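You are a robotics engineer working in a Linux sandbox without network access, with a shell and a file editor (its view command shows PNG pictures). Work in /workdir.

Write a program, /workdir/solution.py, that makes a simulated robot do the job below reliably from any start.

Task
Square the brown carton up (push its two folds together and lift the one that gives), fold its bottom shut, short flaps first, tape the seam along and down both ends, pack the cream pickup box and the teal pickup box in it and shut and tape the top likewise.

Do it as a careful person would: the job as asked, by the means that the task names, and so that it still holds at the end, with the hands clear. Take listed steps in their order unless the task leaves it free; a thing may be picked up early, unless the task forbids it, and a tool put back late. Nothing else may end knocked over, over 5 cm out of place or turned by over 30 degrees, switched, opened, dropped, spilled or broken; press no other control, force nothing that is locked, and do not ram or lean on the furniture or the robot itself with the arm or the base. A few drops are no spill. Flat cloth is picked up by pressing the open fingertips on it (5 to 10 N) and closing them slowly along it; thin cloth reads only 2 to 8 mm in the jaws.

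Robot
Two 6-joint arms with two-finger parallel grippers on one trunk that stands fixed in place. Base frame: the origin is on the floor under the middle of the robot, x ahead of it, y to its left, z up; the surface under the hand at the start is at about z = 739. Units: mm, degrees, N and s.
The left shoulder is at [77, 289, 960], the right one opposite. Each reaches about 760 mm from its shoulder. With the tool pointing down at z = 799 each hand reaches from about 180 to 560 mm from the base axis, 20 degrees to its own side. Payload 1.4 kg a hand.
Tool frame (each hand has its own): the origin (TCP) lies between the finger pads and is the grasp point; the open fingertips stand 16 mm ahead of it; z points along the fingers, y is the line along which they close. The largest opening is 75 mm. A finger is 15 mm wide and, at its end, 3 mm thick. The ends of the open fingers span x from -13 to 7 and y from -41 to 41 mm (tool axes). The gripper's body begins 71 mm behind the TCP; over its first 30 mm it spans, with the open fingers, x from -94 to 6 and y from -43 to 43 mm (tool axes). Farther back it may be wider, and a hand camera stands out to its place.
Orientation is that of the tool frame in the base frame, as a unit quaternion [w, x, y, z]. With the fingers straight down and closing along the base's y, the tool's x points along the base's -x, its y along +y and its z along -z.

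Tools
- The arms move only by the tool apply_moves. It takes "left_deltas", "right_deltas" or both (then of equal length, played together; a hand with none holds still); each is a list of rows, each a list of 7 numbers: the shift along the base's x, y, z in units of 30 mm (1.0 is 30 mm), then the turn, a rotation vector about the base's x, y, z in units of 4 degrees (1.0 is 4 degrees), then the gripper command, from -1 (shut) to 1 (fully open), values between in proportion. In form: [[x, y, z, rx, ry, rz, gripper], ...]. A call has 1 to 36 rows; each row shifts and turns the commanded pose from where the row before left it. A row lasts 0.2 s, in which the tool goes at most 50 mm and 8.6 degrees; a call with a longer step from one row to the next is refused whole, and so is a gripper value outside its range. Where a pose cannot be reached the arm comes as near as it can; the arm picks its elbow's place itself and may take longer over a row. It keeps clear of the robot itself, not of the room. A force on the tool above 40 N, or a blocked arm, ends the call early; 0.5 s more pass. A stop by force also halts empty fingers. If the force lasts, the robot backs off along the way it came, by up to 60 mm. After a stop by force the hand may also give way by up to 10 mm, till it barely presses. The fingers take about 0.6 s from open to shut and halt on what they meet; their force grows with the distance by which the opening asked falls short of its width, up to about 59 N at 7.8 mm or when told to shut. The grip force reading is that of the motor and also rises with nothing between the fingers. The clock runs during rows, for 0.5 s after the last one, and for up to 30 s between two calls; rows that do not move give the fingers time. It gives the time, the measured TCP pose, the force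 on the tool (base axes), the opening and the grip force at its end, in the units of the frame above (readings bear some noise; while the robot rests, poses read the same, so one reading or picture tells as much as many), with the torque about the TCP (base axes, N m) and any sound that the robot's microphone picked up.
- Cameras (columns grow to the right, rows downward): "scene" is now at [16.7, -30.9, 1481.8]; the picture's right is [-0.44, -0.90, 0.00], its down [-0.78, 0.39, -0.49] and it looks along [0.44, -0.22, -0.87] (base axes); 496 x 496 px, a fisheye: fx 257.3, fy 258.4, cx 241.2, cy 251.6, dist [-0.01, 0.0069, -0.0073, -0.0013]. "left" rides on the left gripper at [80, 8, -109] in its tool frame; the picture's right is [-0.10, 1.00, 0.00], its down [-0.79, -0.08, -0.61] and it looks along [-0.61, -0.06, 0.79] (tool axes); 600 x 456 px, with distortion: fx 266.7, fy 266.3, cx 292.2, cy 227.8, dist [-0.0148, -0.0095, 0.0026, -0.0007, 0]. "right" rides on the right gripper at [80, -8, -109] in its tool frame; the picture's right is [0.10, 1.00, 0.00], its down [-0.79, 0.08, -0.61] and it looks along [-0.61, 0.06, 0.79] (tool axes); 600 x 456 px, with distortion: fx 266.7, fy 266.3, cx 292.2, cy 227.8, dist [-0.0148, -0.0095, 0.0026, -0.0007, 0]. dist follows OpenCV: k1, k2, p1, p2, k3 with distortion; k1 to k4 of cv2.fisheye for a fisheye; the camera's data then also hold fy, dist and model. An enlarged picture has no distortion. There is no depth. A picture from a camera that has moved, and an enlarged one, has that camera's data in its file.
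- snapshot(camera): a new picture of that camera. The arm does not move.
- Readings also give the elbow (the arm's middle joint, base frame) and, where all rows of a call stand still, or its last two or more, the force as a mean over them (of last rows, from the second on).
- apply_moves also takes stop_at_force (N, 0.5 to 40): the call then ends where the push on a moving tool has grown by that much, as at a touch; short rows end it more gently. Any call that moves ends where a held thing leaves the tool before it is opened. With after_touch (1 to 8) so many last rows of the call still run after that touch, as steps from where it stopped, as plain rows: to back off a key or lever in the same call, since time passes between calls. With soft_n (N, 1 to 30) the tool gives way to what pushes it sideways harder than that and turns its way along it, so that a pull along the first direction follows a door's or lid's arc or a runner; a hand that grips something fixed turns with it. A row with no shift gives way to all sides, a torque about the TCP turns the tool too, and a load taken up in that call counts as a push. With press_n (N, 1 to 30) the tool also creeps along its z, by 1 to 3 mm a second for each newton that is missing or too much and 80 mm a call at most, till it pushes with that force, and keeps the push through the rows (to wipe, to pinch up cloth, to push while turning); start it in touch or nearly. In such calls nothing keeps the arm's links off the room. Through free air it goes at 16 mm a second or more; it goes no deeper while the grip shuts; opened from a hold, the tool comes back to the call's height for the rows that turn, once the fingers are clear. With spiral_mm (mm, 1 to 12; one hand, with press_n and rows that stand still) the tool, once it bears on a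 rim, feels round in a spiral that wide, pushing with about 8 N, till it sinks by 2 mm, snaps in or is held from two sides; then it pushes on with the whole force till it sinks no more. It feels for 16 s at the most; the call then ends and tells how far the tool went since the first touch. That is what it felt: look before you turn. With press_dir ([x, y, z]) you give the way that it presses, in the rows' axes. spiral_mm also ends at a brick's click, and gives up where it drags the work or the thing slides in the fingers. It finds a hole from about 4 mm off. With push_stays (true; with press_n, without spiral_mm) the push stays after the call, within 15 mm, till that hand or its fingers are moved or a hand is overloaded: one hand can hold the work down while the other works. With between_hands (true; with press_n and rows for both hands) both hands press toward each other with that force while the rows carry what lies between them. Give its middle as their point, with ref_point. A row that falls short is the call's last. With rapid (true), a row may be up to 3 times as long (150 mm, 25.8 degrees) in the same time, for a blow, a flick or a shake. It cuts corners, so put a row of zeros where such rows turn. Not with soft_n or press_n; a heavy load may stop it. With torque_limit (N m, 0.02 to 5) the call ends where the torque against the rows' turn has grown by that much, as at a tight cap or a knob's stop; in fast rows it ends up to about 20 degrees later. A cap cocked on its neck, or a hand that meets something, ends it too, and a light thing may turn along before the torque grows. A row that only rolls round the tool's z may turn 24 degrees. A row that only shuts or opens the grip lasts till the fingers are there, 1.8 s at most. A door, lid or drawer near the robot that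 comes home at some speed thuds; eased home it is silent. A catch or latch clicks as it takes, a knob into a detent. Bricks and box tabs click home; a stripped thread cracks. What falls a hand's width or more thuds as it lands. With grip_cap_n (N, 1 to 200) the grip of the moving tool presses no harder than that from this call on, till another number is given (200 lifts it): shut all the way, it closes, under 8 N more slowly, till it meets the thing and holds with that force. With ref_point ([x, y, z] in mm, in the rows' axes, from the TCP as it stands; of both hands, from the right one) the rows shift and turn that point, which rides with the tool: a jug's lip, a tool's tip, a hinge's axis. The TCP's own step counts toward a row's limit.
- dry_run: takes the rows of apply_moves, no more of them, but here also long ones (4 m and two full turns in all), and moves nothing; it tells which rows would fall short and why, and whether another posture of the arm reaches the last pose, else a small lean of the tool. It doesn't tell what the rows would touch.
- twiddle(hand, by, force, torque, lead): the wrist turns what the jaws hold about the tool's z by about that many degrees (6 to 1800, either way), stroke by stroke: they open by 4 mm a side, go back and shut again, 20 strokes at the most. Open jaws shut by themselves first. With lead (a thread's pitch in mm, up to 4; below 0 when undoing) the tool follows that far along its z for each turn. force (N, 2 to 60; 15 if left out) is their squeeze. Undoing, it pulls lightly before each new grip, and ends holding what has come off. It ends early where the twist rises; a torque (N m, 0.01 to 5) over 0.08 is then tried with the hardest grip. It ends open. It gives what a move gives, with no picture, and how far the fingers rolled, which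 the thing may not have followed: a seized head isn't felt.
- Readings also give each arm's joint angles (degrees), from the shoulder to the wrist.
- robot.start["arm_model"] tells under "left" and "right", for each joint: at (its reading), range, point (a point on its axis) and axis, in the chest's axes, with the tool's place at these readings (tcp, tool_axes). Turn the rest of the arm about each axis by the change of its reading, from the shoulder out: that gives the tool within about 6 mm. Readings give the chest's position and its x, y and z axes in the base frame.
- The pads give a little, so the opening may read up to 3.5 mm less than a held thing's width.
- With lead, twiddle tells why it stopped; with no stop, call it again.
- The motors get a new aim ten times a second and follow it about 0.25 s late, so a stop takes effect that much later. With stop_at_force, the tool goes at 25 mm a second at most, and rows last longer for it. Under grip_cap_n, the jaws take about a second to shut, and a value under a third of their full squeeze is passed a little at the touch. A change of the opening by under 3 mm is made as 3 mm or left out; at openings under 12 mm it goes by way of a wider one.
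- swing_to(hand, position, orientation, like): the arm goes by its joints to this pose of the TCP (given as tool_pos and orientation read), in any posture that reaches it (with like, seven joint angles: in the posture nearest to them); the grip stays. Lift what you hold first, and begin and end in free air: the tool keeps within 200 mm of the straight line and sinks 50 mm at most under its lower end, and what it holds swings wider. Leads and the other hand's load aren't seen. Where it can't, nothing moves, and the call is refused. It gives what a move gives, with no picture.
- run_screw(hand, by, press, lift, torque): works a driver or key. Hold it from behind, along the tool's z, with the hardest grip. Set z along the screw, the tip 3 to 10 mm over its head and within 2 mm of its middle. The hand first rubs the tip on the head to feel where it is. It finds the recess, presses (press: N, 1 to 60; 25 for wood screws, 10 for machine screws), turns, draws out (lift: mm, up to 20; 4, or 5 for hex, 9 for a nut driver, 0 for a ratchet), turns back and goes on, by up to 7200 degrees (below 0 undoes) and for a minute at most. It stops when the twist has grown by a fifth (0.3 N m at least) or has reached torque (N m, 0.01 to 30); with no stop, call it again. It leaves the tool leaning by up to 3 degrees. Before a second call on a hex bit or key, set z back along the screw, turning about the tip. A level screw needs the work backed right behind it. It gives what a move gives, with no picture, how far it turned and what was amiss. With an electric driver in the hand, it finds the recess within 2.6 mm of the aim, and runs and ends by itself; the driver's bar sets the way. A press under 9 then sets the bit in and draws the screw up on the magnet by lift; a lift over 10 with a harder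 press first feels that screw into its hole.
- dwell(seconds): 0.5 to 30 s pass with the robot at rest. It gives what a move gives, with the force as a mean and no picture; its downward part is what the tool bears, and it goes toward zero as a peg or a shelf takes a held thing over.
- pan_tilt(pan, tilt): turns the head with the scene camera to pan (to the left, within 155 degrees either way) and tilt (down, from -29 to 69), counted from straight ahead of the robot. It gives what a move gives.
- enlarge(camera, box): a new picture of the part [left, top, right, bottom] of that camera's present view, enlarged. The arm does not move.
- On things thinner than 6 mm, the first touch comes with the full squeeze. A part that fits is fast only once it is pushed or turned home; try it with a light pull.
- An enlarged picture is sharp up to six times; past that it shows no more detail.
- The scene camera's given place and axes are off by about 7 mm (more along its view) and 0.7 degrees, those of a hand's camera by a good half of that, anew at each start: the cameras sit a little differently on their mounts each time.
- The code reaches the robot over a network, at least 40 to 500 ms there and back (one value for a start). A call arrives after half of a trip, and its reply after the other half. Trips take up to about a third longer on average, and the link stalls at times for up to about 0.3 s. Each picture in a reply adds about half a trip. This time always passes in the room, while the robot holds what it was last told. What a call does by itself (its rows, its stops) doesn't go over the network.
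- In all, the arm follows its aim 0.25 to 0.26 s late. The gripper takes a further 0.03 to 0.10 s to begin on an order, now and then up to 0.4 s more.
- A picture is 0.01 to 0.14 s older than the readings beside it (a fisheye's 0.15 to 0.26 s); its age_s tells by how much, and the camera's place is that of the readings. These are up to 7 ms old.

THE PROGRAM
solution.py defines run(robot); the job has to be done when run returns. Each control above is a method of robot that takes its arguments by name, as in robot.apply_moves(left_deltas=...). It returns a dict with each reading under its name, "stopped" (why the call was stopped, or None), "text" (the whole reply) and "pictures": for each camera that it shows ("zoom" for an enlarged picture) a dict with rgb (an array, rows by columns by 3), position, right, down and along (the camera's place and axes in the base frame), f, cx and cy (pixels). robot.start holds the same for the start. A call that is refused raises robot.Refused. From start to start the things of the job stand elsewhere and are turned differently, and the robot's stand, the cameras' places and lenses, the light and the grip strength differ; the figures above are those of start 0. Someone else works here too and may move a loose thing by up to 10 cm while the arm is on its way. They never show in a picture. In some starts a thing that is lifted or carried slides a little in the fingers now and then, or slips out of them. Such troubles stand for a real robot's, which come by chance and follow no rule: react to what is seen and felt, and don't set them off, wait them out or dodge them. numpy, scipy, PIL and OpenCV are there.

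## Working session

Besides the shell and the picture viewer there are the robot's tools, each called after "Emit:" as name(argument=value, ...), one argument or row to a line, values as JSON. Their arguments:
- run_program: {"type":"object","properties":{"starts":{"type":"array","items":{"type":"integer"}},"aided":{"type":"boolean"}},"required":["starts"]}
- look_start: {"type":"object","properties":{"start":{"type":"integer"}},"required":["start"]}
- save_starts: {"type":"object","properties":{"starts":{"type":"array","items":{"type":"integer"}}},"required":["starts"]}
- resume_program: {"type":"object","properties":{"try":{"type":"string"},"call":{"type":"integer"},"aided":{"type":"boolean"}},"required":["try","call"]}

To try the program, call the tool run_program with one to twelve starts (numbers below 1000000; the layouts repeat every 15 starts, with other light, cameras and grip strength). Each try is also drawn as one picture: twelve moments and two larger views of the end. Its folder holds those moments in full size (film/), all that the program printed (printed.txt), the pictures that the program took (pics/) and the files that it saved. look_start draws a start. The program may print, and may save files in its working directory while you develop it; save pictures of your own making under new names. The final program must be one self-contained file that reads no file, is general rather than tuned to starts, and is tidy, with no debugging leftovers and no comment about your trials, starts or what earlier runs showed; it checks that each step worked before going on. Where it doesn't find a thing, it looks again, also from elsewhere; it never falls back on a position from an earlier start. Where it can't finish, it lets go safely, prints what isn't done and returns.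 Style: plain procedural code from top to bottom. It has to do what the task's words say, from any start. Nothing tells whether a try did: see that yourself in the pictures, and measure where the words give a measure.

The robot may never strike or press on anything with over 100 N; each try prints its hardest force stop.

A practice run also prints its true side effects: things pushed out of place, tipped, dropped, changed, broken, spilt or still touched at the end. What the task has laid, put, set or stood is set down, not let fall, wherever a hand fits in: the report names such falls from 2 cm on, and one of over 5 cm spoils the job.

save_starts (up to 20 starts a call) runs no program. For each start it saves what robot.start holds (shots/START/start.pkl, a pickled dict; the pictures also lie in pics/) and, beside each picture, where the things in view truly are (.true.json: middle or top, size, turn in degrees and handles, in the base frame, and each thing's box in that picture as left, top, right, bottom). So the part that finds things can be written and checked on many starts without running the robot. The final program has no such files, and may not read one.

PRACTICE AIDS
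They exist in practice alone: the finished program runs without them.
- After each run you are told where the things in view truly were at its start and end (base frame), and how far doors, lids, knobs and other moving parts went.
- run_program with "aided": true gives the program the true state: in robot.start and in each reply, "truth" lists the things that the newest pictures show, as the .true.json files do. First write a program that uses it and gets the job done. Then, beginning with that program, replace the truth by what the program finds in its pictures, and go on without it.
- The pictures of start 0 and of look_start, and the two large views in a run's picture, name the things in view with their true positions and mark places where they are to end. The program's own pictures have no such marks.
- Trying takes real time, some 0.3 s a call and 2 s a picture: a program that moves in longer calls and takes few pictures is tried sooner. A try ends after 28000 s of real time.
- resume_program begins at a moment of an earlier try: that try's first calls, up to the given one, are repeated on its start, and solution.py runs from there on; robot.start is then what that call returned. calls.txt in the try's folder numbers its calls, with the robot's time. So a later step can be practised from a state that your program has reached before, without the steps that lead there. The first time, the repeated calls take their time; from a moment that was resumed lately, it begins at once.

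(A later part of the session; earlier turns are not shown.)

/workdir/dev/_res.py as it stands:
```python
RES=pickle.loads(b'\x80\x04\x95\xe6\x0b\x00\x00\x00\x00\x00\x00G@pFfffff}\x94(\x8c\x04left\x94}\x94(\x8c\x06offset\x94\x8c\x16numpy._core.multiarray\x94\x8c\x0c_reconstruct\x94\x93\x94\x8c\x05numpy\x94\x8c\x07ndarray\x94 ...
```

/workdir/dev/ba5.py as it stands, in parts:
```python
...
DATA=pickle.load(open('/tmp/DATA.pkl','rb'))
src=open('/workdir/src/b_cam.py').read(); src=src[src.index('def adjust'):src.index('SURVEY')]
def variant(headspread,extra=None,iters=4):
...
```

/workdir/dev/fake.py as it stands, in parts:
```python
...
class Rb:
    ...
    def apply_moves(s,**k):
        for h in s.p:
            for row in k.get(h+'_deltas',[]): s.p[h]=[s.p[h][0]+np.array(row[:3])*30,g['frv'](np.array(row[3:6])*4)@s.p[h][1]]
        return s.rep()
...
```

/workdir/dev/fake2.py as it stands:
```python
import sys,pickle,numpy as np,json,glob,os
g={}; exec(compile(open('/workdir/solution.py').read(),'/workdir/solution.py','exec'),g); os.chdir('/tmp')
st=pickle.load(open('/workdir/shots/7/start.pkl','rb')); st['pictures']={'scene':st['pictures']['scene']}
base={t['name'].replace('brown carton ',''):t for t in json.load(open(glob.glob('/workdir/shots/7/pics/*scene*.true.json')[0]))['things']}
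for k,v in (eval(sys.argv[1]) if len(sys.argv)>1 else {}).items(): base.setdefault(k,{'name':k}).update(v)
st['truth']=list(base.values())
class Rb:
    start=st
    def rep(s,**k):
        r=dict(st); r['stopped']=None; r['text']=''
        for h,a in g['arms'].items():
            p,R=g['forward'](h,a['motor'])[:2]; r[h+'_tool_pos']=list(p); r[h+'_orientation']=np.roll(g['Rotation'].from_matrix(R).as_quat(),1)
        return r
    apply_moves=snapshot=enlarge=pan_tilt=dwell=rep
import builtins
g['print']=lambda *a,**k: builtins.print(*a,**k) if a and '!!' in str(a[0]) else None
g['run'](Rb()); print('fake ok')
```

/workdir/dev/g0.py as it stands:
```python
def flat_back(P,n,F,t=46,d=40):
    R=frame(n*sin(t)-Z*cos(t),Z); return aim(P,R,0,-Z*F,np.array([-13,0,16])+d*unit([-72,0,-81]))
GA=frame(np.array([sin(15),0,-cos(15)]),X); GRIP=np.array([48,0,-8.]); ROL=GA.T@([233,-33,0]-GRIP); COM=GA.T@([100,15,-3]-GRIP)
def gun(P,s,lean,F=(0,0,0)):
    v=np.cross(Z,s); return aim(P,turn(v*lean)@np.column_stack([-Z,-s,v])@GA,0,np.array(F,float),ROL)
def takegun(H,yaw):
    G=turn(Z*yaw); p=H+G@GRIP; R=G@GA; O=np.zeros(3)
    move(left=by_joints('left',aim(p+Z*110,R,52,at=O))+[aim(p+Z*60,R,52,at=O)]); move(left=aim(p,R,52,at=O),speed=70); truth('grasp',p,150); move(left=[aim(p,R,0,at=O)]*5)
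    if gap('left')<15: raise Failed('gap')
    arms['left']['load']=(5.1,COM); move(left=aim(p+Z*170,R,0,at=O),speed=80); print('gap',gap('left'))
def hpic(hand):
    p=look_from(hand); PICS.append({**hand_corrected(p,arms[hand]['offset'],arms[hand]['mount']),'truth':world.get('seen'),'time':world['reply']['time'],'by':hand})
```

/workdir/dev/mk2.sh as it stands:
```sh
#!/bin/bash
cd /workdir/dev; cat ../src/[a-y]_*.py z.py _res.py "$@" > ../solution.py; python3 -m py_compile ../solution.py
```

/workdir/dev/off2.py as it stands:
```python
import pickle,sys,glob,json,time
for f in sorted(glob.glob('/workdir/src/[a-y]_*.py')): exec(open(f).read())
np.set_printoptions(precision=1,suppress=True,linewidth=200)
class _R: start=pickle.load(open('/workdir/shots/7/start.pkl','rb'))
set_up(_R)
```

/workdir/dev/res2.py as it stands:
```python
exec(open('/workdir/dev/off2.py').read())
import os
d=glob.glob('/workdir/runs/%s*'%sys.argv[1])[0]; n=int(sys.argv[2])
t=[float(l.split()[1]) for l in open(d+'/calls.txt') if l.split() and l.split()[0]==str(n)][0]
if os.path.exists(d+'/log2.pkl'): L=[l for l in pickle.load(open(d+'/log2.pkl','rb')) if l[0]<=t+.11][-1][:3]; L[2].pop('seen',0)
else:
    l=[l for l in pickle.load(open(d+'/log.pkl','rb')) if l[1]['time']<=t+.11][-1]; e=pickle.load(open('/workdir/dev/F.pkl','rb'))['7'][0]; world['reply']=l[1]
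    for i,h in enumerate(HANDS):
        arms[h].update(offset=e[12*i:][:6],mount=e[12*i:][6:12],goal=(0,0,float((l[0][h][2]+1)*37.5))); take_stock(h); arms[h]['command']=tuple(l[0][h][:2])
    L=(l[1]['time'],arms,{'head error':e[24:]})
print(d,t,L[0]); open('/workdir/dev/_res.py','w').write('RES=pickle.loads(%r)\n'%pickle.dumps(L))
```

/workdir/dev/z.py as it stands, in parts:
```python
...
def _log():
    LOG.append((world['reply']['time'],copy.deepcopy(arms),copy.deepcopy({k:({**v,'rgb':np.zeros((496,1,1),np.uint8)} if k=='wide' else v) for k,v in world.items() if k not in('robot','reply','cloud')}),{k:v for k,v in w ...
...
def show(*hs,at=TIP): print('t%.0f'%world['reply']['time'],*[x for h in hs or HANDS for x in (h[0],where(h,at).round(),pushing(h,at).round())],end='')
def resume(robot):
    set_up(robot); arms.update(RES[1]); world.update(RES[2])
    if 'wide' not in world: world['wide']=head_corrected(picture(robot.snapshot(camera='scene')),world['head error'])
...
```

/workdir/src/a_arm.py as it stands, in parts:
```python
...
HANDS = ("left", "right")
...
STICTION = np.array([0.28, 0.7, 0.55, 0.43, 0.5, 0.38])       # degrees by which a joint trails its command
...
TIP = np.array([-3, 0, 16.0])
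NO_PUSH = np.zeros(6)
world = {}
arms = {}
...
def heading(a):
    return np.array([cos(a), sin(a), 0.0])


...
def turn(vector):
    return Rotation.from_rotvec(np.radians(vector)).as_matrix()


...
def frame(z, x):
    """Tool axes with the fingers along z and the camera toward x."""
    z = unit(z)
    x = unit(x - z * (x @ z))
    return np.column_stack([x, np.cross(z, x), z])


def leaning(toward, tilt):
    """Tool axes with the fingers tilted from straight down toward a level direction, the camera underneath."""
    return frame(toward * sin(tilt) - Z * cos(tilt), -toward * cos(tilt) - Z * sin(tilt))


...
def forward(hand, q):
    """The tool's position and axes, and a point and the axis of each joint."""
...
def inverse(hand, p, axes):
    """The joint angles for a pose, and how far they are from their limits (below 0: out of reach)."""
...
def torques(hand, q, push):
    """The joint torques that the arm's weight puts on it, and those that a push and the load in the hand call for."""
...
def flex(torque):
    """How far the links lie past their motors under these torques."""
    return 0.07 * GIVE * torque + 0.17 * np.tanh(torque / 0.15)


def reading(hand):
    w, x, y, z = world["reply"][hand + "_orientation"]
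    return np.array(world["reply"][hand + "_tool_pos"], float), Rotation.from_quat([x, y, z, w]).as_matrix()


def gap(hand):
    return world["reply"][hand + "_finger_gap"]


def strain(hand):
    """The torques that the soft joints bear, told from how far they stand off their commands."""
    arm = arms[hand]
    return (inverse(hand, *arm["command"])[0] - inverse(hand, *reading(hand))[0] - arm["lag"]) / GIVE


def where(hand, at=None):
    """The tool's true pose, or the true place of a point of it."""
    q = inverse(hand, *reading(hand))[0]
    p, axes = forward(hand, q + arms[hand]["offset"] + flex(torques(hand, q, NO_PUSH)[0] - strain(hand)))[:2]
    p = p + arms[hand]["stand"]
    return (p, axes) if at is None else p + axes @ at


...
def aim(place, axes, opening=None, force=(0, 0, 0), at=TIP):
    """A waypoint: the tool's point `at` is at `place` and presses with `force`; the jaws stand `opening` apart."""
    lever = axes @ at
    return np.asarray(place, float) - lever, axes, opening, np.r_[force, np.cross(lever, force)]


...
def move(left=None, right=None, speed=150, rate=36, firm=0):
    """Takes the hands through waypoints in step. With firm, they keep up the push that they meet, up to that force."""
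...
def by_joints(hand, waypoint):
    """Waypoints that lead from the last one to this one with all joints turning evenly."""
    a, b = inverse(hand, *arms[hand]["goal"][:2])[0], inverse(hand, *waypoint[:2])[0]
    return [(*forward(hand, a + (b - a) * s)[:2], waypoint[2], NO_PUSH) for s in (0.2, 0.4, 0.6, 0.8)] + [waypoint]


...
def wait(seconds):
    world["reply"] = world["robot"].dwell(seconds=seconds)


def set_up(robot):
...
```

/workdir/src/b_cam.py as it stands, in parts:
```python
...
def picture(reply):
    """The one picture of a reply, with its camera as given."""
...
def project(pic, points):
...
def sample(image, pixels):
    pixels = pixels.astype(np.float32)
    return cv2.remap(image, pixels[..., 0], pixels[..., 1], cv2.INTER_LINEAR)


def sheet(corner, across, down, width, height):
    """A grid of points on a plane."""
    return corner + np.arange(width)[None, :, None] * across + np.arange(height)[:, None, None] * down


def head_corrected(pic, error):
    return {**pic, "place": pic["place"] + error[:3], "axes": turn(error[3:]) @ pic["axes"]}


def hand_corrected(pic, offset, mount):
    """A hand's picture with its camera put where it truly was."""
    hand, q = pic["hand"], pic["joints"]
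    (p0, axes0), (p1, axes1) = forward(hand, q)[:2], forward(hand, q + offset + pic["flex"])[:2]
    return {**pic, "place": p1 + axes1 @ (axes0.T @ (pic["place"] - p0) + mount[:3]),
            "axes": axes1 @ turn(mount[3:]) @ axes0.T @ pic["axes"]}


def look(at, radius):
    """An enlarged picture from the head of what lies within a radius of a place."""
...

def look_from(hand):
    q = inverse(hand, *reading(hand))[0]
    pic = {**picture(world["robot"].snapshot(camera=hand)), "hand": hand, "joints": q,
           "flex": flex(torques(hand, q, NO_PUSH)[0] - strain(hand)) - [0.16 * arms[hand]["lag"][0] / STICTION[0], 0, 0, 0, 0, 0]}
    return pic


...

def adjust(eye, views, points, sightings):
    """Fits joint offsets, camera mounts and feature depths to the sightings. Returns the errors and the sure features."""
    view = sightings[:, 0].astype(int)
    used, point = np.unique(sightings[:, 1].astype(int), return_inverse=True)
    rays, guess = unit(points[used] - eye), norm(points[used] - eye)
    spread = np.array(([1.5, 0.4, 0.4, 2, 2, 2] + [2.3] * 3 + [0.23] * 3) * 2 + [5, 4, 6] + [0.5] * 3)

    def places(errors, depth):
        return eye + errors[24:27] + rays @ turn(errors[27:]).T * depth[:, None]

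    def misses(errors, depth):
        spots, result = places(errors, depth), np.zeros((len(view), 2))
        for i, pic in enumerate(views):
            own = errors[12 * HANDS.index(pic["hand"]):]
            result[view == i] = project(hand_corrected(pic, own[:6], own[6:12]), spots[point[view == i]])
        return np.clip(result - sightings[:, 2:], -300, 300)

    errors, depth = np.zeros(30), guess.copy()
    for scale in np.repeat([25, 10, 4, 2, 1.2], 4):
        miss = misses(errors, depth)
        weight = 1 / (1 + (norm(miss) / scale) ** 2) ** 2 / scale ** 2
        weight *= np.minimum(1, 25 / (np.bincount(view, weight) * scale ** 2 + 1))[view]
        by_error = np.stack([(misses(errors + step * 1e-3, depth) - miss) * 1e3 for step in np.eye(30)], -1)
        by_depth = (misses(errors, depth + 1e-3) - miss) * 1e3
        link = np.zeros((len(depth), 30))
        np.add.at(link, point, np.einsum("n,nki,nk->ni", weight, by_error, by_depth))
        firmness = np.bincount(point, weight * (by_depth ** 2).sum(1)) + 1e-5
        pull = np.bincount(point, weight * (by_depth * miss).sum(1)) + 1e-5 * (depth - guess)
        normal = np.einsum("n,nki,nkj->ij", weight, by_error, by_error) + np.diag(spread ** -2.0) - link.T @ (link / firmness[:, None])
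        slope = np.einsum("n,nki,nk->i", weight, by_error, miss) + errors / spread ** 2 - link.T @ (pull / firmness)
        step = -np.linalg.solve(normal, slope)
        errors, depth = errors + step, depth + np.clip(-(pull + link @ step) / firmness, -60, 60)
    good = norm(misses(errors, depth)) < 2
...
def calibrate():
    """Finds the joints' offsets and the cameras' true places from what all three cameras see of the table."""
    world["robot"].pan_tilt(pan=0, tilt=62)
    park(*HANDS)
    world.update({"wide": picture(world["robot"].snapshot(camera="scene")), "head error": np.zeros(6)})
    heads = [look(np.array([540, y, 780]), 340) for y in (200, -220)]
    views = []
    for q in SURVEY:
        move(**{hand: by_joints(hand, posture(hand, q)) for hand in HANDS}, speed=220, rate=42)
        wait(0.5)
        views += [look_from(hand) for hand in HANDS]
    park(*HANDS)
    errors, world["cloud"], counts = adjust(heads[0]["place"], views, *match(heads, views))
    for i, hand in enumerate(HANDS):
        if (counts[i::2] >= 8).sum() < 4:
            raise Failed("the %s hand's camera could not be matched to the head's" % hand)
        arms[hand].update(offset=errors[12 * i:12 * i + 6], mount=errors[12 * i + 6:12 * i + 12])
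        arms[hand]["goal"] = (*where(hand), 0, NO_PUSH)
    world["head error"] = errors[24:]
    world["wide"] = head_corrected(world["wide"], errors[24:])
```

```bash
cd /workdir; cat dev/e3.py; cat dev/standup.py; cat dev/shortflaps.py; cat dev/longflaps.py; cat dev/hm.py; python3 -c "
import json
d=json.load(open('shots/7/pics/000_scene.true.json'))
for t in d['things']: print(t)
print({k:v for k,v in d.items() if k!='things'})"
```

```text
def run(robot):
    init(robot); arm_init(robot.start); tprint(robot.start,'s')
    robot.pan_tilt(pan=5,tilt=62)
    mv(left=([300,330,950],DOWN,-1),right=([300,-330,950],DOWN,-1))
    zt=TR['cream pickup box']['foot_top_z'][0]
    tl,tr,zl,zr=42,5,-3,1
    yaw=TR['inside']['yaw']; e=rot(Z,yaw)@X; a=np.cross(Z,e)
    c=(np.array(TR['inside']['top'])+e*70+a*40); c[2]=zt
    R0=rot(Z,yaw+90)@DOWN; Rl=rot(a,-tl)@R0; Rr=rot(a,tr)@R0
    L=c-e*170+Z*zl; Rp=c+e*170+Z*zr
    mv(left=tip(L-e*15+Z*30,Rl),right=tip(Rp+e*15+Z*30,Rr))
    mv(left=tip(L-e*15-Z*3,Rl),right=tip(Rp+e*15-Z*3,Rr),v=40)
    mv(left=loaded('left',tip(L-e*3,Rl),e*4-Z*4),right=loaded('right',tip(Rp+e*3,Rr),-e*4),v=30)
    for F,ur in [(20,0),(20,30)]:
        mv(left=loaded('left',tip(L-e*3,Rl),e*F-Z*8),right=loaded('right',tip(Rp+e*3+Z*ur,Rr),-e*F),v=30,hold=1)
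    truth('',at=c,w=90)
    piv=Rp-e*140
    def arc(th,F,r): return loaded('right',tip(piv+rot(a,-th)@e*r+e*3-Z*min(20,th/3),rot(a,th*.4)@Rr),-e*F)
    for th,F,r in ((18,12,140),(30,6,140),(45,3,140),(62,2,140)):
        mv(left=loaded('left',tip(L-e*3,Rl),e*(F+1)-Z*5),right=arc(th,F,r),v=60)
    truth('62',at=c,w=90)
    mv(right=arc(40,0,140),v=60); mv(right=arc(22,0,170),v=60)
    truth('rel',at=c,w=90)
    Rv=rot(a,30)@R0
    def vee(th,fe,fz,up=0,out=0):
        K=piv+Z*2.5+rot(a,-th)@e*140; t=np.radians(max(th,60))
        ta=np.interp(th,[115,165],[30,3]); s,k=np.sin(np.radians(ta)),np.cos(np.radians(ta))
        d=np.interp(th,[115,140],[-43.2-21.5/np.tan(min(t,2))+3.5,-30])
        return loaded('right',tip(K+e*(out+d+25*k)+Z*(up+3.5-25*s),rot(a,ta)@R0),-e*fe-Z*fz,(-3,25,16))
    th0=TR['left wall']['now']
    mv(right=(*vee(th0,0,0,40,25),1/3)); mv(right=vee(th0,0,0,5,15),v=60)
    Rl2=rot(a,-14)@Rl
    for th,fe,fz,up in ((35,1,0,5),(50,3,0,3),(65,4,1,0),(80,5,3,0),(95,5,5,0),(105,4,8,0),(115,2.5,10,0)):
        mv(left=loaded('left',tip(L-e*3,Rl2),e*(fe)-Z*4),right=vee(th,fe,fz,up),v=60)
        if th>90: truth('%d'%th,at=c,w=90); show('',['right'])
    mv(left=loaded('left',tip(L-e*3,Rl2),-Z*3),right=vee(122,0.5,11),v=60)
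    truth('122',at=c,w=90); show('',['right'])
    mv(left=(S['cmd']['left'][0]-e*130+Z*130,))
    for th,fz in ((135,9),(150,7),(165,7)):
        mv(right=vee(th-7,0,fz),v=60); mv(right=vee(th,0,fz),v=60); truth('th%d'%th,at=c,w=90); show('',['right'])
    robot.dwell(seconds=5); truth('dw',at=c,w=90)
    for th,fz in ((150,4),(135,3),(120,2),(105,1),(90,0),(75,0),(60,0)):
        mv(right=vee(th+7,0,fz),v=60); mv(right=vee(th,0,fz),v=60); truth('th%d'%th,at=c,w=90); show('',['right'])
    mv(right=(S['cmd']['right'][0]+e*80+Z*50,),v=50)
    truth('end',at=c,w=90)
def run(robot):
    resume(robot); zt=738; c=np.array([340,125,zt+0.]); e=rot(Z,-83)@X; a=np.cross(Z,e)
    piv=c+a*117.5; f0=35; R0=frame(rot(Z,30)@a,e)
    def at(f,gap,back=0):
        Q=rot(-e,max(f,f0)); edge=piv+rot(-e,f)@(Z*145-a*235)
        return edge+Q@(a*(22-back)+Z*gap/2),Q@R0,gap/37.5-1
    p,R,g=at(0,75); p=p-Z*12
    path(left=[([300,380,980],DOWN,1)]*3,right=[(p-a*40+Z*60+e*100,R,1),(p-a*45+e*20,R,1),(p,R,1)]); truth('',at=c+Z*80,w=110)
    path(right=[at(f,g) for f,g in ((5,75),(15,65),(25,45),(32,25),(35,0),(35,0),(35,0))],v=80); show('',['right']); truth('',at=c+Z*80,w=110)
    p1,R1,_=at(90,0); c1=piv+a*73.5; c2=np.array([380,20,zt]); L=[]
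    for s in np.linspace(0,1,8):
        p,R,_=at(35+55*s,0); L.append((p+Z*15+(c2-c1)*s,R))
    path(right=L); truth('',at=c2+Z*80,w=110)
    Q=rot(Z,-7)
    path(right=[(c2+Q@(p1-c1)+Z*15,Q@R1),(c2+Q@(p1-c1)-Z*8,Q@R1)],v=40); show('',['right']); truth('',at=c2+Z*80,w=110)
    path(right=[(None,None,0)]*3+[(S['cmd']['right'][0]-Q@R1@Z*70,)]); truth('',at=c2+Z*80,w=110)
def flap(c,e,x,z,F=0,t=35,d=12):
    o={}
    for h,n in (('left',e),('right',-e)):
        k=np.cross(Z,n); m=unit(n*z-Z*x); R=frame(rot(k,-t)@-Z,-n)
        o[h]=(*loaded(h,tip(c+n*(x-100)+Z*z-k*d,R,(0,0,16)),m*F),-1)
    return o
def run(robot):
    resume(robot); zt=738; c=np.array([378,33,zt+157.5]); e=rot(Z,-91.7)@X
    path(**seq([flap(c,e,-25,110),flap(c,e,-25,55)]))
    for w in ((5,55,4),(35,50,4),(52,30,4),(58,0,4),(50,-28,4),(38,-45,4)):
        path(**seq([flap(c,e,*w)]),v=60); print(tp('left'),S['r']['left_force'],tp('right'),S['r']['right_force']); truth(w,at=c,w=80)
    path(**seq([flap(c,e,*w) for w in ((48,-28),(52,0),(48,30),(30,70),(-20,110))]),v=60); truth('rel',at=c,w=80)
    robot.dwell(seconds=10); truth('rel',at=c,w=80)
def run(robot):
    resume(robot); zt=738; c=np.array([378,33,zt+161.5]); e=rot(Z,-89)@X; c2=np.array([390,30,zt+161.5])
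    def pin(c,e,up,g): return c+np.cross(Z,e)*73+Z*(48+up),frame(-Z-e*.75,e),g
    path(left=[([300,330,1000],DOWN)]*2,right=[pin(c,e,55,.4),pin(c,e,0,.4)])
    path(right=[pin(c,e,0,-1)]*4+[pin(c+(c2-c)*s,rot(Z,-61*s)@e,16,-1) for s in np.linspace(0,1,8)]+[pin(c2,rot(Z,-61)@e,-3,-1)],v=80)
    e=rot(Z,-61)@e; c=c2; s=-e; a=np.cross(Z,e)
    path(right=[pin(c,e,-3,0)]*4+[pin(c,e,55,0)]); truth('',at=c,w=80)
    c[:2]=(np.array(TR['front bottom flap']['pivot'])+TR['back bottom flap']['pivot'])[:2]/2; s=unit(TR['front bottom flap']['axis']); s*=np.sign(s[0]); a=np.cross(s,Z); print(c,s)
    k=dict(t=52,d=0,half=72,skew=-28)
    path(**seq([flap(c,a,-35,95,**k),flap(c,a,-25,55,**k)]))
    for w in ((5,55,5),(35,50,5),(50,30,6),(52,2,6)):
        path(**seq([flap(c,a,*w,**k)]),v=60); print(tp('left'),S['r']['left_force'],tp('right'),S['r']['right_force']); truth(w,at=c,w=80)
    path(**seq([flap(c,a,*w,**k) for w in ((48,30),(30,70),(-35,95))]),v=60); truth('rel',at=c,w=80)
    P=c+s*40+Z*2
    path(left=[([300,330,1000],DOWN)],right=[holder(P+Z*70,s,0,30,g=1)])
    for w in (holder(P+Z*20,s,4,30,g=1),holder(P+Z*8,s,8,40,g=.8),holder(P,s,12),holder(P,s,16)):
        path(right=[w],v=40); show('',['right']); truth('',at=c,w=80)
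def hand_points(hand,g=0):
    P=[]
    for t in np.linspace(0,1,9):
        for x in np.linspace(-13-72*t,7-7*t,5):
            for sd in(-1,1): P+=[(x,sd*(g/2+3+25*t),16-81*t),(x,sd*g/2,16-81*t)]
    P+=[(x,y,z) for x in np.linspace(-94,6,6) for y in np.linspace(-43,43,5) for z in(-71,-86,-101)]
    P+=[(-44+31*cos(a),31*sin(a),z) for a in range(0,360,45) for z in range(-200,-100,20)]
    P+=[(x,0,-109+z) for x in range(-10,80,10) for z in(-4,4)]
    P+=[np.array([80,8*SIDE[hand],-109])+turn(-38*Y)@[a,b,c] for a in(-13,13) for b in(-13,13) for c in(-13,13)]
    return np.array(P,float)
def arm_points(hand,w,g=0):
    P=w[0]+hand_points(hand,g)@w[1].T; J=forward(hand,inverse(hand,*w[:2])[0])[2]
    L=np.vstack([np.linspace(J[i],J[i+1],8) for i in(1,2,3)])
    return np.vstack([P]+[L+36*d for d in np.r_[np.eye(3),-np.eye(3)]])
{'name': 'cream pickup box', 'centre': [253.0, -195.0, 755.0], 'size': [96.0, 52.0, 34.0], 'yaw': -36.0, 'tilt': 0, 'foot_top_z': [738.0, 772.0], 'box': [242, 305, 264, 340]}
{'name': 'brown carton inside', 'top': [299.0, 141.0, 811.0], 'size': [188.0, 128.0], 'yaw': -77.0}
{'name': 'teal pickup box', 'centre': [374.0, -220.0, 755.0], 'size': [96.0, 52.0, 34.0], 'yaw': -57.0, 'tilt': 0, 'foot_top_z': [738.0, 772.0], 'box': [228, 275, 257, 306]}
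{'name': 'brown carton left wall', 'centre': [331.0, 179.0, 746.0], 'moves': 'turns', 'axis': [-0.97, -0.23, 0.0], 'pivot': [347.0, 111.0, 747.0], 'now': 2.0, 'shut_open': [90.0, 0.0], 'box': [107, 323, 160, 377]}
{'name': 'brown carton left bottom flap', 'centre': [255.0, 162.0, 746.0], 'handles': [[234.0, 134.0, 747.0]], 'moves': 'turns', 'axis': [0.23, -0.97, 0.03], 'pivot': [290.0, 170.0, 746.0], 'now': 0.0, 'shut_open': [90.0, 0.0], 'box': [119, 344, 172, 395]}
{'name': 'brown carton front bottom flap', 'centre': [258.0, 132.0, 740.0], 'handles': [[225.0, 157.0, 740.0]], 'moves': 'turns', 'axis': [-0.23, 0.97, 0.0], 'pivot': [293.0, 140.0, 740.0], 'now': 0.0, 'shut_open': [90.0, 0.0], 'box': [128, 346, 190, 399]}
{'name': 'brown carton left top flap', 'centre': [406.0, 197.0, 746.0], 'handles': [[433.0, 203.0, 746.0]], 'moves': 'turns', 'axis': [-0.23, 0.97, -0.03], 'pivot': [371.0, 189.0, 746.0], 'now': 0.0, 'shut_open': [90.0, 0.0], 'box': [100, 308, 145, 354]}
{'name': 'brown carton front top flap', 'centre': [417.0, 168.0, 740.0], 'handles': [[443.0, 175.0, 740.0]], 'moves': 'turns', 'axis': [0.23, -0.97, 0.0], 'pivot': [382.0, 160.0, 740.0], 'now': 0.0, 'shut_open': [90.0, 0.0]}
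{'name': 'brown carton back wall', 'centre': [369.0, 14.0, 748.0], 'moves': 'turns', 'axis': [-0.97, -0.23, 0.0], 'pivot': [392.0, -84.0, 746.0], 'now': 178.0, 'shut_open': [90.0, 0.0], 'box': [141, 290, 211, 352]}
{'name': 'brown carton back bottom flap', 'centre': [290.0, -5.0, 748.0], 'handles': [[271.0, -42.0, 748.0]], 'moves': 'turns', 'axis': [0.23, -0.97, 0.0], 'pivot': [325.0, 3.0, 748.0], 'now': 0.0, 'shut_open': [90.0, 0.0], 'box': [157, 310, 224, 369]}
{'name': 'brown carton back top flap', 'centre': [449.0, 32.0, 748.0], 'handles': [[475.0, 38.0, 748.0]], 'moves': 'turns', 'axis': [-0.23, 0.97, 0.0], 'pivot': [414.0, 24.0, 748.0], 'now': 0.0, 'shut_open': [90.0, 0.0], 'box': [133, 276, 193, 327]}
{'name': 'carton leaflet', 'centre': [648.0, -24.0, 871.0], 'size': [420.0, 193.0, 265.0], 'yaw': -101.0, 'tilt': 0, 'foot_top_z': [738.0, 1003.0], 'box': [82, 180, 206, 288]}
{'name': 'red tape gun', 'centre': [413.0, 458.0, 767.0], 'size': [307.0, 125.0, 58.0], 'yaw': -29.0, 'tilt': 0, 'foot_top_z': [738.0, 796.0], 'handles': [[323.0, 488.0, 767.0]], 'box': [29, 302, 96, 408]}
{'name': 'green jack plug', 'centre': [481.0, -459.0, 780.0], 'size': [11.0, 11.0, 52.0], 'yaw': -93.0, 'tilt': 90, 'foot_top_z': [774.0, 785.0]}
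{'time_s': 0.0}
```

```bash
cd /workdir; python3 - <<'E'
s=open('src/b_cam.py').read()
s=s.replace('''def hand_corrected(pic, offset, mount):
    """A hand's picture with its camera put where it truly was."""
    hand, q = pic["hand"], pic["joints"]
    (p0, axes0), (p1, axes1) = forward(hand, q)[:2], forward(hand, q + offset + pic["flex"])[:2]
    return {**pic, "place": p1 + axes1 @ (axes0.T @ (pic["place"] - p0) + mount[:3]),
            "axes": axes1 @ turn(mount[3:]) @ axes0.T @ pic["axes"]}
''','''def hand_corrected(pic, arm):
    """A hand's picture with its camera put where it truly was."""
    hand, q = pic["hand"], pic["joints"]
    (p0, axes0), (p1, axes1) = forward(hand, q)[:2], forward(hand, q + arm["offset"] + pic["flex"])[:2]
    return {**pic, "place": p1 + arm["stand"] + axes1 @ (axes0.T @ (pic["place"] - p0) + arm["mount"][:3]),
            "axes": axes1 @ turn(arm["mount"][3:]) @ axes0.T @ pic["axes"]}
''')
s=s.replace('''def look_from(hand):
    q = inverse(hand, *reading(hand))[0]
    pic = {**picture(world["robot"].snapshot(camera=hand)), "hand": hand, "joints": q,
           "flex": flex(torques(hand, q, NO_PUSH)[0] - strain(hand)) - [0.16 * arms[hand]["lag"][0] / STICTION[0], 0, 0, 0, 0, 0]}
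    return pic
''','''def look_from(hand):
    """A picture from a hand, with its camera as read."""
    q = inverse(hand, *reading(hand))[0]
    bent = flex(torques(hand, q, NO_PUSH)[0] - strain(hand)) - [0.16 * arms[hand]["lag"][0] / STICTION[0], 0, 0, 0, 0, 0]
    return {**picture(world["robot"].snapshot(camera=hand)), "hand": hand, "joints": q, "flex": bent}
''')
s=s.replace('''def adjust(eye''','''def arm_errors(errors, hand):
    own = errors[6 + 15 * HANDS.index(hand):]
    return {"offset": own[:6], "mount": own[6:12], "stand": own[12:15]}


def adjust(eye''')
s=s.replace('''spread = np.array(([1.5, 0.4, 0.4, 2, 2, 2] + [2.3] * 3 + [0.23] * 3) * 2 + [5, 4, 6] + [0.5] * 3)''','''spread = np.array([5, 4, 6] + [0.4] * 3 + ([1, 0.7, 0.7, 2, 2, 2] + [2.3] * 3 + [0.23] * 3 + [7] * 3) * 2)''')
s=s.replace("eye + errors[24:27] + rays @ turn(errors[27:]).T","eye + errors[:3] + rays @ turn(errors[3:6]).T")
s=s.replace('''            own = errors[12 * HANDS.index(pic["hand"]):]
            result[view == i] = project(hand_corrected(pic, own[:6], own[6:12]), spots[point[view == i]])''','''            result[view == i] = project(hand_corrected(pic, arm_errors(errors, pic["hand"])), spots[point[view == i]])''')
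s=s.replace("np.zeros(30)","np.zeros(36)").replace("np.eye(30)","np.eye(36)").replace("(len(depth), 30)","(len(depth), 36)")
s=s.replace("arms[hand].update(offset=errors[12 * i:12 * i + 6], mount=errors[12 * i + 6:12 * i + 12])","arms[hand].update(arm_errors(errors, hand))").replace("errors[24:]","errors[:6]")
s=s.rstrip()+'''
    return [head_corrected(pic, errors[:6]) for pic in heads] + [hand_corrected(pic, arms[pic["hand"]]) for pic in views]


'''
open('src/b_cam.py','w').write(s)
z=open('dev/z.py').read()
z=z.replace("arms.update(RES[1]);","arms.update({h:{'stand':np.zeros(3),**a} for h,a in RES[1].items()});")
open('dev/z.py','w').write(z)
g=open('dev/g0.py').read().replace("hand_corrected(p,arms[hand]['offset'],arms[hand]['mount'])","hand_corrected(p,arms[hand])")
open('dev/g0.py','w').write(g)
E
cat > dev/f4.py <<'E'
import time
def main(robot):
    set_up(robot); t=time.process_time(); V=calibrate()
    print('cpu',round(time.process_time()-t),'t',world['reply']['time'],world['head error'],len(world['cloud']))
    for h in HANDS: print(arms[h]['offset'],arms[h]['stand'])
    pickle.dump((V,arms,{k:world[k] for k in('wide','cloud','head error','chest')},TR,robot.start.get('truth')),open('cal.pkl','wb')); _log()
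E
dev/mk2.sh f4.py; grep -n "errors\[" src/b_cam.py
```

```text
108:    own = errors[6 + 15 * HANDS.index(hand):]
120:        return eye + errors[:3] + rays @ turn(errors[3:6]).T * depth[:, None]
170:    world["head error"] = errors[:6]
171:    world["wide"] = head_corrected(world["wide"], errors[:6])
172:    return [head_corrected(pic, errors[:6]) for pic in heads] + [hand_corrected(pic, arms[pic["hand"]]) for pic in views]
```

Emit:
run_program(
  starts=[7,0,1,2],
  aided=true,
)

```text
start 7: the program ran to its end; ended at 42 s after 46 calls; force stops 0; side effects: none; picture: runs/050_start7/film.png
truly, at the start (base frame, mm): cream pickup box middle [253.0, -195.0, 755.0], turned -36.0 degrees; brown carton inside top [299.0, 141.0, 811.0], turned -77.0 degrees; teal pickup box middle [374.0, -220.0, 755.0], turned -57.0 degrees; brown carton left wall middle [331.0, 179.0, 746.0], turned to 2.0 degrees (shut 90.0, open 0.0); brown carton left bottom flap middle [255.0, 162.0, 746.0], turned to 0.0 degrees (shut 90.0, open 0.0); brown carton front bottom flap middle [258.0, 132.0, 740.0], turned to 0.0 degrees (shut 90.0, open 0.0); brown carton left top flap middle [406.0, 197.0, 746.0], turned to 0.0 degrees (shut 90.0, open 0.0); brown carton front top flap middle [417.0, 168.0, 740.0], turned to 0.0 degrees (shut 90.0, open 0.0); brown carton back wall middle [369.0, 14.0, 748.0], turned to 178.0 degrees (shut 90.0, open 0.0); brown carton back bottom flap middle [290.0, -5.0, 748.0], turned to 0.0 degrees (shut 90.0, open 0.0); brown carton back top flap middle [449.0, 32.0, 748.0], turned to 0.0 degrees (shut 90.0, open 0.0); carton leaflet middle [648.0, -24.0, 871.0], turned -101.0 degrees; red tape gun middle [413.0, 458.0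, 767.0], turned -29.0 degrees; green jack plug middle [481.0, -459.0, 780.0], turned -93.0 degrees
truly, at the end (base frame, mm): brown carton middle [338.0, 150.0, 740.0], turned -77.0 degrees; cream pickup box middle [253.0, -195.0, 755.0], turned -36.0 degrees; brown carton inside top [299.0, 141.0, 811.0], turned -77.0 degrees; teal pickup box middle [374.0, -220.0, 755.0], turned -57.0 degrees; red tape gun middle [413.0, 458.0, 767.0], turned -29.0 degrees; green jack plug middle [481.0, -459.0, 780.0], turned -93.0 degrees; yellow jack plug middle [478.0, -519.0, 780.0], turned -93.0 degrees; red jack plug middle [475.0, -579.0, 780.0], turned -93.0 degrees; brown carton left top flap middle [406.0, 197.0, 746.0], turned to 0.0 degrees (shut 90.0, open 0.0); brown carton left wall middle [331.0, 179.0, 746.0], turned to 2.0 degrees (shut 90.0, open 0.0); brown carton front top flap middle [417.0, 168.0, 740.0], turned to 0.0 degrees (shut 90.0, open 0.0); brown carton left bottom flap middle [255.0, 162.0, 746.0], turned to 0.0 degrees (shut 90.0, open 0.0)
truly, parts that move: brown carton left wall turns from 90 (shut) to 0 (open) degrees: 2 at the start, 2 to 2 on the way, 2 at the end; brown carton left bottom flap turns from 90 (shut) to 0 (open) degrees: 0 at the start, 0 to 0 on the way, 0 at the end; brown carton front bottom flap turns from 90 (shut) to 0 (open) degrees: 0 at the start, 0 to 0 on the way, 0 at the end; brown carton left top flap turns from 90 (shut) to 0 (open) degrees: 0 at the start, 0 to 0 on the way, 0 at the end; brown carton front top flap turns from 90 (shut) to 0 (open) degrees: 0 at the start, 0 to 0 on the way, 0 at the end; brown carton back wall turns from 90 (shut) to 0 (open) degrees: 178 at the start, 178 to 178 on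 the way, 178 at the end; brown carton back bottom flap turns from 90 (shut) to 0 (open) degrees: 0 at the start, 0 to 0 on the way, 0 at the end; brown carton back top flap turns from 90 (shut) to 0 (open) degrees: 0 at the start, 0 to 0 on the way, 0 at the end
cpu 12 t 41.9 [-2.   1.2  0.3 -0.3  0.9  0.1] 323
[ 0.6  0.2  0.4  2.8 -2.2  0.8] [ 8.8  2.1 -2. ]
[ 0.1  0.   0.4  0.2 -0.5  3.4] [-4.9 -5.7  1.6]

start 0: the program ran to its end; ended at 47 s after 46 calls; force stops 0; side effects: none; picture: runs/050_start0/film.png
truly, at the start (base frame, mm): cream pickup box middle [268.0, -190.0, 757.0], turned 6.0 degrees; brown carton inside top [262.0, 121.0, 812.0], turned -74.0 degrees; teal pickup box middle [415.0, -280.0, 757.0], turned 2.0 degrees; brown carton left wall middle [292.0, 161.0, 747.0], turned to 2.0 degrees (shut 90.0, open 0.0); brown carton left top flap middle [367.0, 182.0, 747.0], turned to 0.0 degrees (shut 90.0, open 0.0); brown carton front top flap middle [379.0, 154.0, 740.0], turned to 0.0 degrees (shut 90.0, open 0.0); brown carton left bottom flap middle [218.0, 140.0, 747.0], turned to 0.0 degrees (shut 90.0, open 0.0); brown carton front bottom flap middle [222.0, 110.0, 740.0], turned to 0.0 degrees (shut 90.0, open 0.0); brown carton back wall middle [338.0, -3.0, 749.0], turned to 178.0 degrees (shut 90.0, open 0.0); brown carton back top flap middle [417.0, 19.0, 749.0], turned to 0.0 degrees (shut 90.0, open 0.0); brown carton right wall middle [346.0, -32.0, 743.0], turned to 2.0 degrees (shut 90.0, open 0.0); brown carton right bottom flap middle [272.0, -53.0, 743.0], turned to -0.0 degrees (shut 90.0, open 0.0); brown carton back bottom flap middle [260.0, -25.0, 749.0], turned to 0.0 degrees (shut 90.0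, open 0.0); brown carton right top flap middle [421.0, -11.0, 743.0], turned to -0.0 degrees (shut 90.0, open 0.0); carton leaflet middle [603.0, 64.0, 871.0], turned -92.0 degrees; green jack plug middle [474.0, -506.0, 781.0], turned -91.0 degrees
truly, at the end (base frame, mm): brown carton middle [300.0, 132.0, 740.0], turned -74.0 degrees; cream pickup box middle [268.0, -190.0, 757.0], turned 6.0 degrees; brown carton inside top [262.0, 121.0, 812.0], turned -74.0 degrees; teal pickup box middle [415.0, -280.0, 757.0], turned 2.0 degrees; green jack plug middle [474.0, -506.0, 781.0], turned -91.0 degrees; red tape gun middle [421.0, 392.0, 768.0], turned -5.0 degrees; yellow jack plug middle [473.0, -566.0, 781.0], turned -91.0 degrees; red jack plug middle [472.0, -626.0, 781.0], turned -91.0 degrees; brown carton left top flap middle [367.0, 182.0, 747.0], turned to 0.0 degrees (shut 90.0, open 0.0); brown carton left wall middle [292.0, 161.0, 747.0], turned to 2.0 degrees (shut 90.0, open 0.0); brown carton front top flap middle [379.0, 154.0, 740.0], turned to 0.0 degrees (shut 90.0, open 0.0)
truly, parts that move: brown carton left wall turns from 90 (shut) to 0 (open) degrees: 2 at the start, 2 to 2 on the way, 2 at the end; brown carton left top flap turns from 90 (shut) to 0 (open) degrees: 0 at the start, 0 to 0 on the way, 0 at the end; brown carton front top flap turns from 90 (shut) to 0 (open) degrees: 0 at the start, 0 to 0 on the way, 0 at the end; brown carton left bottom flap turns from 90 (shut) to 0 (open) degrees: 0 at the start, 0 to 0 on the way, 0 at the end; brown carton front bottom flap turns from 90 (shut) to 0 (open) degrees: 0 at the start, 0 to 0 on the way, 0 at the end; brown carton back wall turns from 90 (shut) to 0 (open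) degrees: 178 at the start, 178 to 178 on the way, 178 at the end; brown carton back top flap turns from 90 (shut) to 0 (open) degrees: 0 at the start, 0 to 0 on the way, 0 at the end; brown carton right wall turns from 90 (shut) to 0 (open) degrees: 2 at the start, 2 to 2 on the way, 2 at the end
cpu 12 t 47.1 [-3.8 -2.4 -5.2  0.3  0.5  0.1] 385
[ 0.8  0.4 -0.1  3.4 -2.3 -0.1] [9.9 9.8 3.3]
[-0.1 -0.3  0.  -0.2  2.2  1.4] [-2.4 -2.4  3.7]

start 1: the program ran to its end; ended at 47 s after 46 calls; force stops 0; side effects: none; picture: runs/050_start1/film.png
truly, at the start (base frame, mm): cream pickup box middle [241.0, -256.0, 761.0], turned 110.0 degrees; brown carton inside top [454.0, 36.0, 818.0], turned 178.0 degrees; teal pickup box middle [480.0, -298.0, 761.0], turned 63.0 degrees; red tape gun middle [420.0, 349.0, 773.0], turned -39.0 degrees; green jack plug middle [442.0, -525.0, 786.0], turned -95.0 degrees; yellow jack plug middle [437.0, -585.0, 786.0], turned -95.0 degrees; brown carton back bottom flap middle [316.0, 83.0, 755.0], turned to 0.0 degrees (shut 90.0, open 0.0); brown carton right bottom flap middle [285.0, 81.0, 749.0], turned to -0.0 degrees (shut 90.0, open 0.0); brown carton front bottom flap middle [455.0, 77.0, 746.0], turned to 0.0 degrees (shut 90.0, open 0.0); brown carton left bottom flap middle [485.0, 72.0, 753.0], turned to 0.0 degrees (shut 90.0, open 0.0)
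truly, at the end (base frame, mm): cream pickup box middle [241.0, -256.0, 761.0], turned 110.0 degrees; brown carton inside top [454.0, 36.0, 818.0], turned 178.0 degrees; teal pickup box middle [480.0, -298.0, 761.0], turned 63.0 degrees; green jack plug middle [442.0, -525.0, 786.0], turned -95.0 degrees; yellow jack plug middle [437.0, -585.0, 786.0], turned -95.0 degrees; red jack plug middle [432.0, -645.0, 786.0], turned -95.0 degrees; red tape gun middle [420.0, 349.0, 773.0], turned -39.0 degrees
truly, parts that move: brown carton back bottom flap turns from 90 (shut) to 0 (open) degrees: 0 at the start, 0 to 0 on the way, 0 at the end; brown carton right bottom flap turns from 90 (shut) to 0 (open) degrees: -0 at the start, -0 to -0 on the way, -0 at the end; brown carton front bottom flap turns from 90 (shut) to 0 (open) degrees: 0 at the start, 0 to 0 on the way, 0 at the end; brown carton left bottom flap turns from 90 (shut) to 0 (open) degrees: 0 at the start, 0 to 0 on the way, 0 at the end; brown carton back top flap turns from 90 (shut) to 0 (open) degrees: 0 at the start, 0 to 0 on the way, 0 at the end; brown carton front top flap turns from 90 (shut) to 0 (open) degrees: 0 at the start, 0 to 0 on the way, 0 at the end; brown carton right top flap turns from 90 (shut) to 0 (open) degrees: -0 at the start, -0 to -0 on the way, -0 at the end; brown carton left top flap turns from 90 (shut) to 0 (open) degrees: 0 at the start, 0 to 0 on the way, 0 at the end
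cpu 13 t 47.1 [ 3.9 -0.5 -1.  -0.5  0.2 -0.4] 378
[-0.1  0.1 -0.9 -3.   1.   4. ] [-11.9  -3.5   2.5]
[ 0.9 -0.4 -0.5  0.2 -2.9 -0.7] [ 4.2  5.2 -1.1]

start 2: the program ran to its end; ended at 42 s after 46 calls; force stops 0; side effects: none; picture: runs/050_start2/film.png
truly, at the start (base frame, mm): brown carton middle [443.0, 168.0, 743.0], turned -96.0 degrees; cream pickup box middle [421.0, -252.0, 760.0], turned -9.0 degrees; brown carton inside top [404.0, 172.0, 815.0], turned -96.0 degrees; teal pickup box middle [476.0, -116.0, 760.0], turned 0.0 degrees; red jack plug middle [631.0, -499.0, 784.0], turned -85.0 degrees; yellow jack plug middle [626.0, -439.0, 784.0], turned -85.0 degrees; red tape gun middle [449.0, 524.0, 771.0], turned 9.0 degrees; green jack plug middle [621.0, -380.0, 784.0], turned -85.0 degrees; brown carton left bottom flap middle [369.0, 206.0, 750.0], turned to 0.0 degrees (shut 90.0, open 0.0); brown carton front bottom flap middle [362.0, 176.0, 743.0], turned to 0.0 degrees (shut 90.0, open 0.0); brown carton left wall middle [446.0, 198.0, 750.0], turned to 2.0 degrees (shut 90.0, open 0.0)
truly, at the end (base frame, mm): brown carton middle [443.0, 168.0, 743.0], turned -96.0 degrees; cream pickup box middle [421.0, -252.0, 760.0], turned -9.0 degrees; brown carton inside top [404.0, 172.0, 815.0], turned -96.0 degrees; teal pickup box middle [476.0, -116.0, 760.0], turned 0.0 degrees; red tape gun middle [449.0, 524.0, 771.0], turned 9.0 degrees; yellow jack plug middle [626.0, -439.0, 784.0], turned -85.0 degrees; red jack plug middle [631.0, -499.0, 784.0], turned -85.0 degrees; green jack plug middle [621.0, -380.0, 784.0], turned -85.0 degrees; brown carton left bottom flap middle [369.0, 206.0, 750.0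], turned to 0.0 degrees (shut 90.0, open 0.0); brown carton left wall middle [446.0, 198.0, 750.0], turned to 2.0 degrees (shut 90.0, open 0.0); brown carton front bottom flap middle [362.0, 176.0, 743.0], turned to 0.0 degrees (shut 90.0, open 0.0); brown carton left top flap middle [523.0, 191.0, 750.0], turned to 0.0 degrees (shut 90.0, open 0.0)
truly, parts that move: brown carton left bottom flap turns from 90 (shut) to 0 (open) degrees: 0 at the start, 0 to 0 on the way, 0 at the end; brown carton front bottom flap turns from 90 (shut) to 0 (open) degrees: 0 at the start, 0 to 0 on the way, 0 at the end; brown carton left wall turns from 90 (shut) to 0 (open) degrees: 2 at the start, 2 to 2 on the way, 2 at the end; brown carton left top flap turns from 90 (shut) to 0 (open) degrees: 0 at the start, 0 to 0 on the way, 0 at the end; brown carton front top flap turns from 90 (shut) to 0 (open) degrees: 0 at the start, 0 to 0 on the way, 0 at the end; brown carton back bottom flap turns from 90 (shut) to 0 (open) degrees: 0 at the start, 0 to 0 on the way, 0 at the end; brown carton back wall turns from 90 (shut) to 0 (open) degrees: 178 at the start, 178 to 178 on the way, 178 at the end; brown carton right bottom flap turns from 90 (shut) to 0 (open) degrees: -0 at the start, -0 to -0 on the way, -0 at the end
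cpu 13 t 41.7 [-1.2 -0.9 -9.2  0.3  0.2  0.3] 336
[-1.7 -0.4  0.2  0.7  3.7  1.7] [-0.8  0.6  9.6]
[-0.4 -0.6  0.4  2.2  0.8 -1.6] [3.1 2.  2.9]
```

```bash
cd /workdir/dev
python3 - <<'E'
exec(open('off2.py').read())
o=[]
for s in (7,0,1,2):
    V,A,W,TR,t0=pickle.load(open('/workdir/runs/050_start%d/cal.pkl'%s,'rb')); zt=TR['cream pickup box']['foot_top_z'][0]
    G=sheet(np.array([800,700,zt]),-Y*2,-X*2,650,350)
    ims=[sample(p['rgb'],project(p,G)) for p in (W['wide'],V[0],V[1])]
    im=ims[0]
    for i in ims[1:]:
        m=cv2.erode((i.sum(2)>0).astype(np.uint8),np.ones((3,3)))>0; im[m]=i[m]
    o.append(im); print(V[0]['rgb'].shape,V[0]['focal'])
cv2.imwrite('/workdir/m.png',np.vstack([np.hstack(o[:2]),np.hstack(o[2:])])[:,:,::-1])
E
```

```text
(496, 496, 3) [546.1 546.1]
(496, 496, 3) [547.3 547.3]
(496, 496, 3) [547.3 547.3]
(496, 496, 3) [547.3 547.3]
```

View /workdir/m.png

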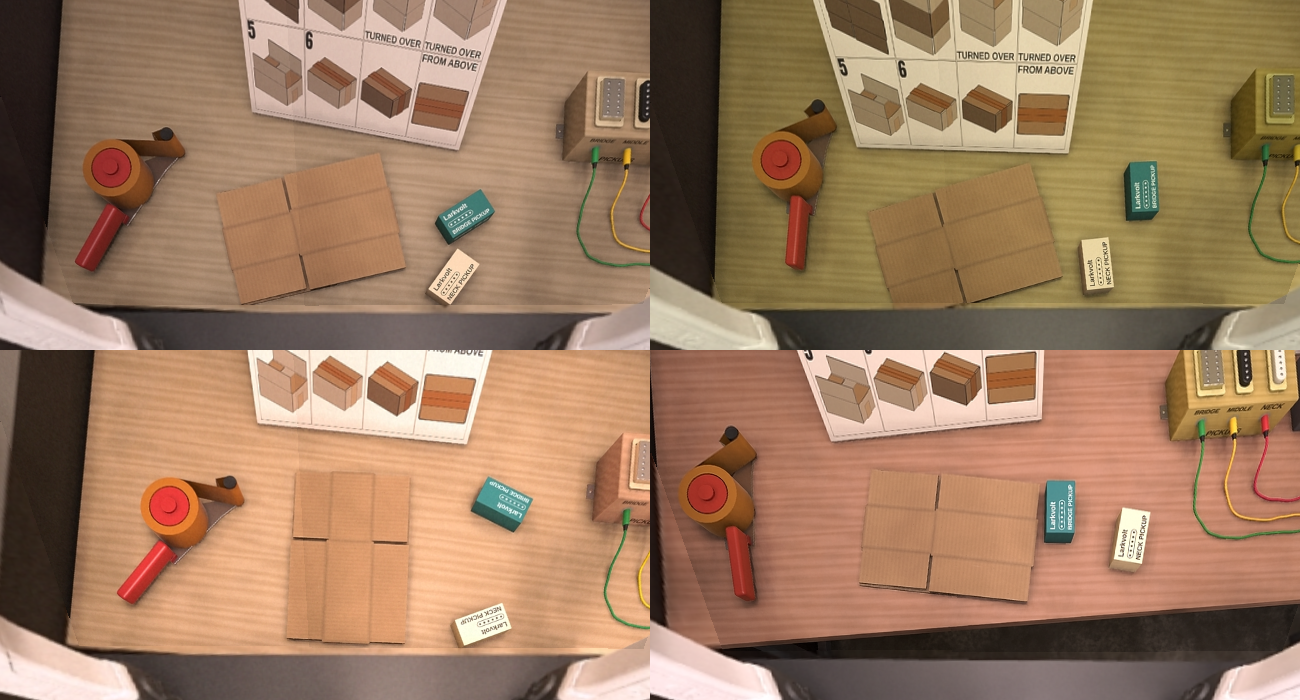

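```bash
cd /workdir/dev; python3 res2.py 050_start7 46; cat > f5.py <<'E'
def tb(tag,at):
    look(at,230); N=world['seen']; print('  ',tag,*[(k[:5],v.get('centre',v.get('top')),v['yaw']) for k,v in N.items() if 'pickup' in k or k=='inside'])
def main(robot):
    resume(robot); zt=738; e=heading(-77); a=heading(13); c=np.array([354,82,748.]); tb('s',c-Y*150)
    R=leaning(heading(40),0); P=c+e*10
    move(right=by_joints('right',aim(P+Z*40,R,60))+[aim(P+Z*8,R)])
    for F in (3,7):
        move(right=aim(P,R,None,-Z*F),speed=30); show('right'); tb(F,c-Y*150)
        for k in (.4,.8,1.2):
            move(right=aim(P+X*8*k,R,None,-Z*F+X*F*k),speed=5); show('right'); tb(k,c-Y*150)
        move(right=aim(where('right',TIP),R),speed=30); move(right=aim(P+Z*20,R))
    move(right=aim(P+Z*80,R))
    B=np.array([374,-220,755.]); R=frame(-Z,-heading(-57)); O=np.zeros(3)
    move(right=[aim(B+Z*80,R,75,at=O),aim(B+Z*12,R,at=O)]); robot.apply_moves(right_deltas=[[0]*6+[1]],grip_cap_n=12)
    move(right=[aim(B+Z*12,R,0,at=O)]*6); print(gap('right'),world['reply']['right_gripper_force'])
    R2=frame(-Z,-X); Q=c+e*60+Z*17
    move(right=[aim(B+Z*60,R,0,at=O),aim(Q+Z*50,R2,at=O)]); wait(1); print(world['reply']['right_force']); move(right=aim(Q+Z*10,R2,at=O),speed=40); move(right=[aim(Q+Z*10,R2,70,at=O)]*4+[aim(Q+Z*60,R2,at=O)]); tb('put',c-Y*150)
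    P=Q+Z*17; L=c-e*120
    move(left=by_joints('left',aim(L+Z*40,R2))+[aim(L+Z*8,R2)],right=aim(P+Z*20,R2,25)); move(left=aim(L,R2,0,-Z*10),speed=30)
    for F in (5,):
        move(right=aim(P,R2,None,-Z*F),speed=30); show('right'); tb(F,c-Y*150)
        for k in (.4,.8,1.2):
            move(right=aim(P+X*8*k,R2,None,-Z*F+X*F*k),speed=5); show('right'); tb(k,c-Y*150)
E
./mk2.sh f5.py; python3 fake2.py
```

```text
/workdir/runs/050_start7 41.9 41.9
fake ok
```

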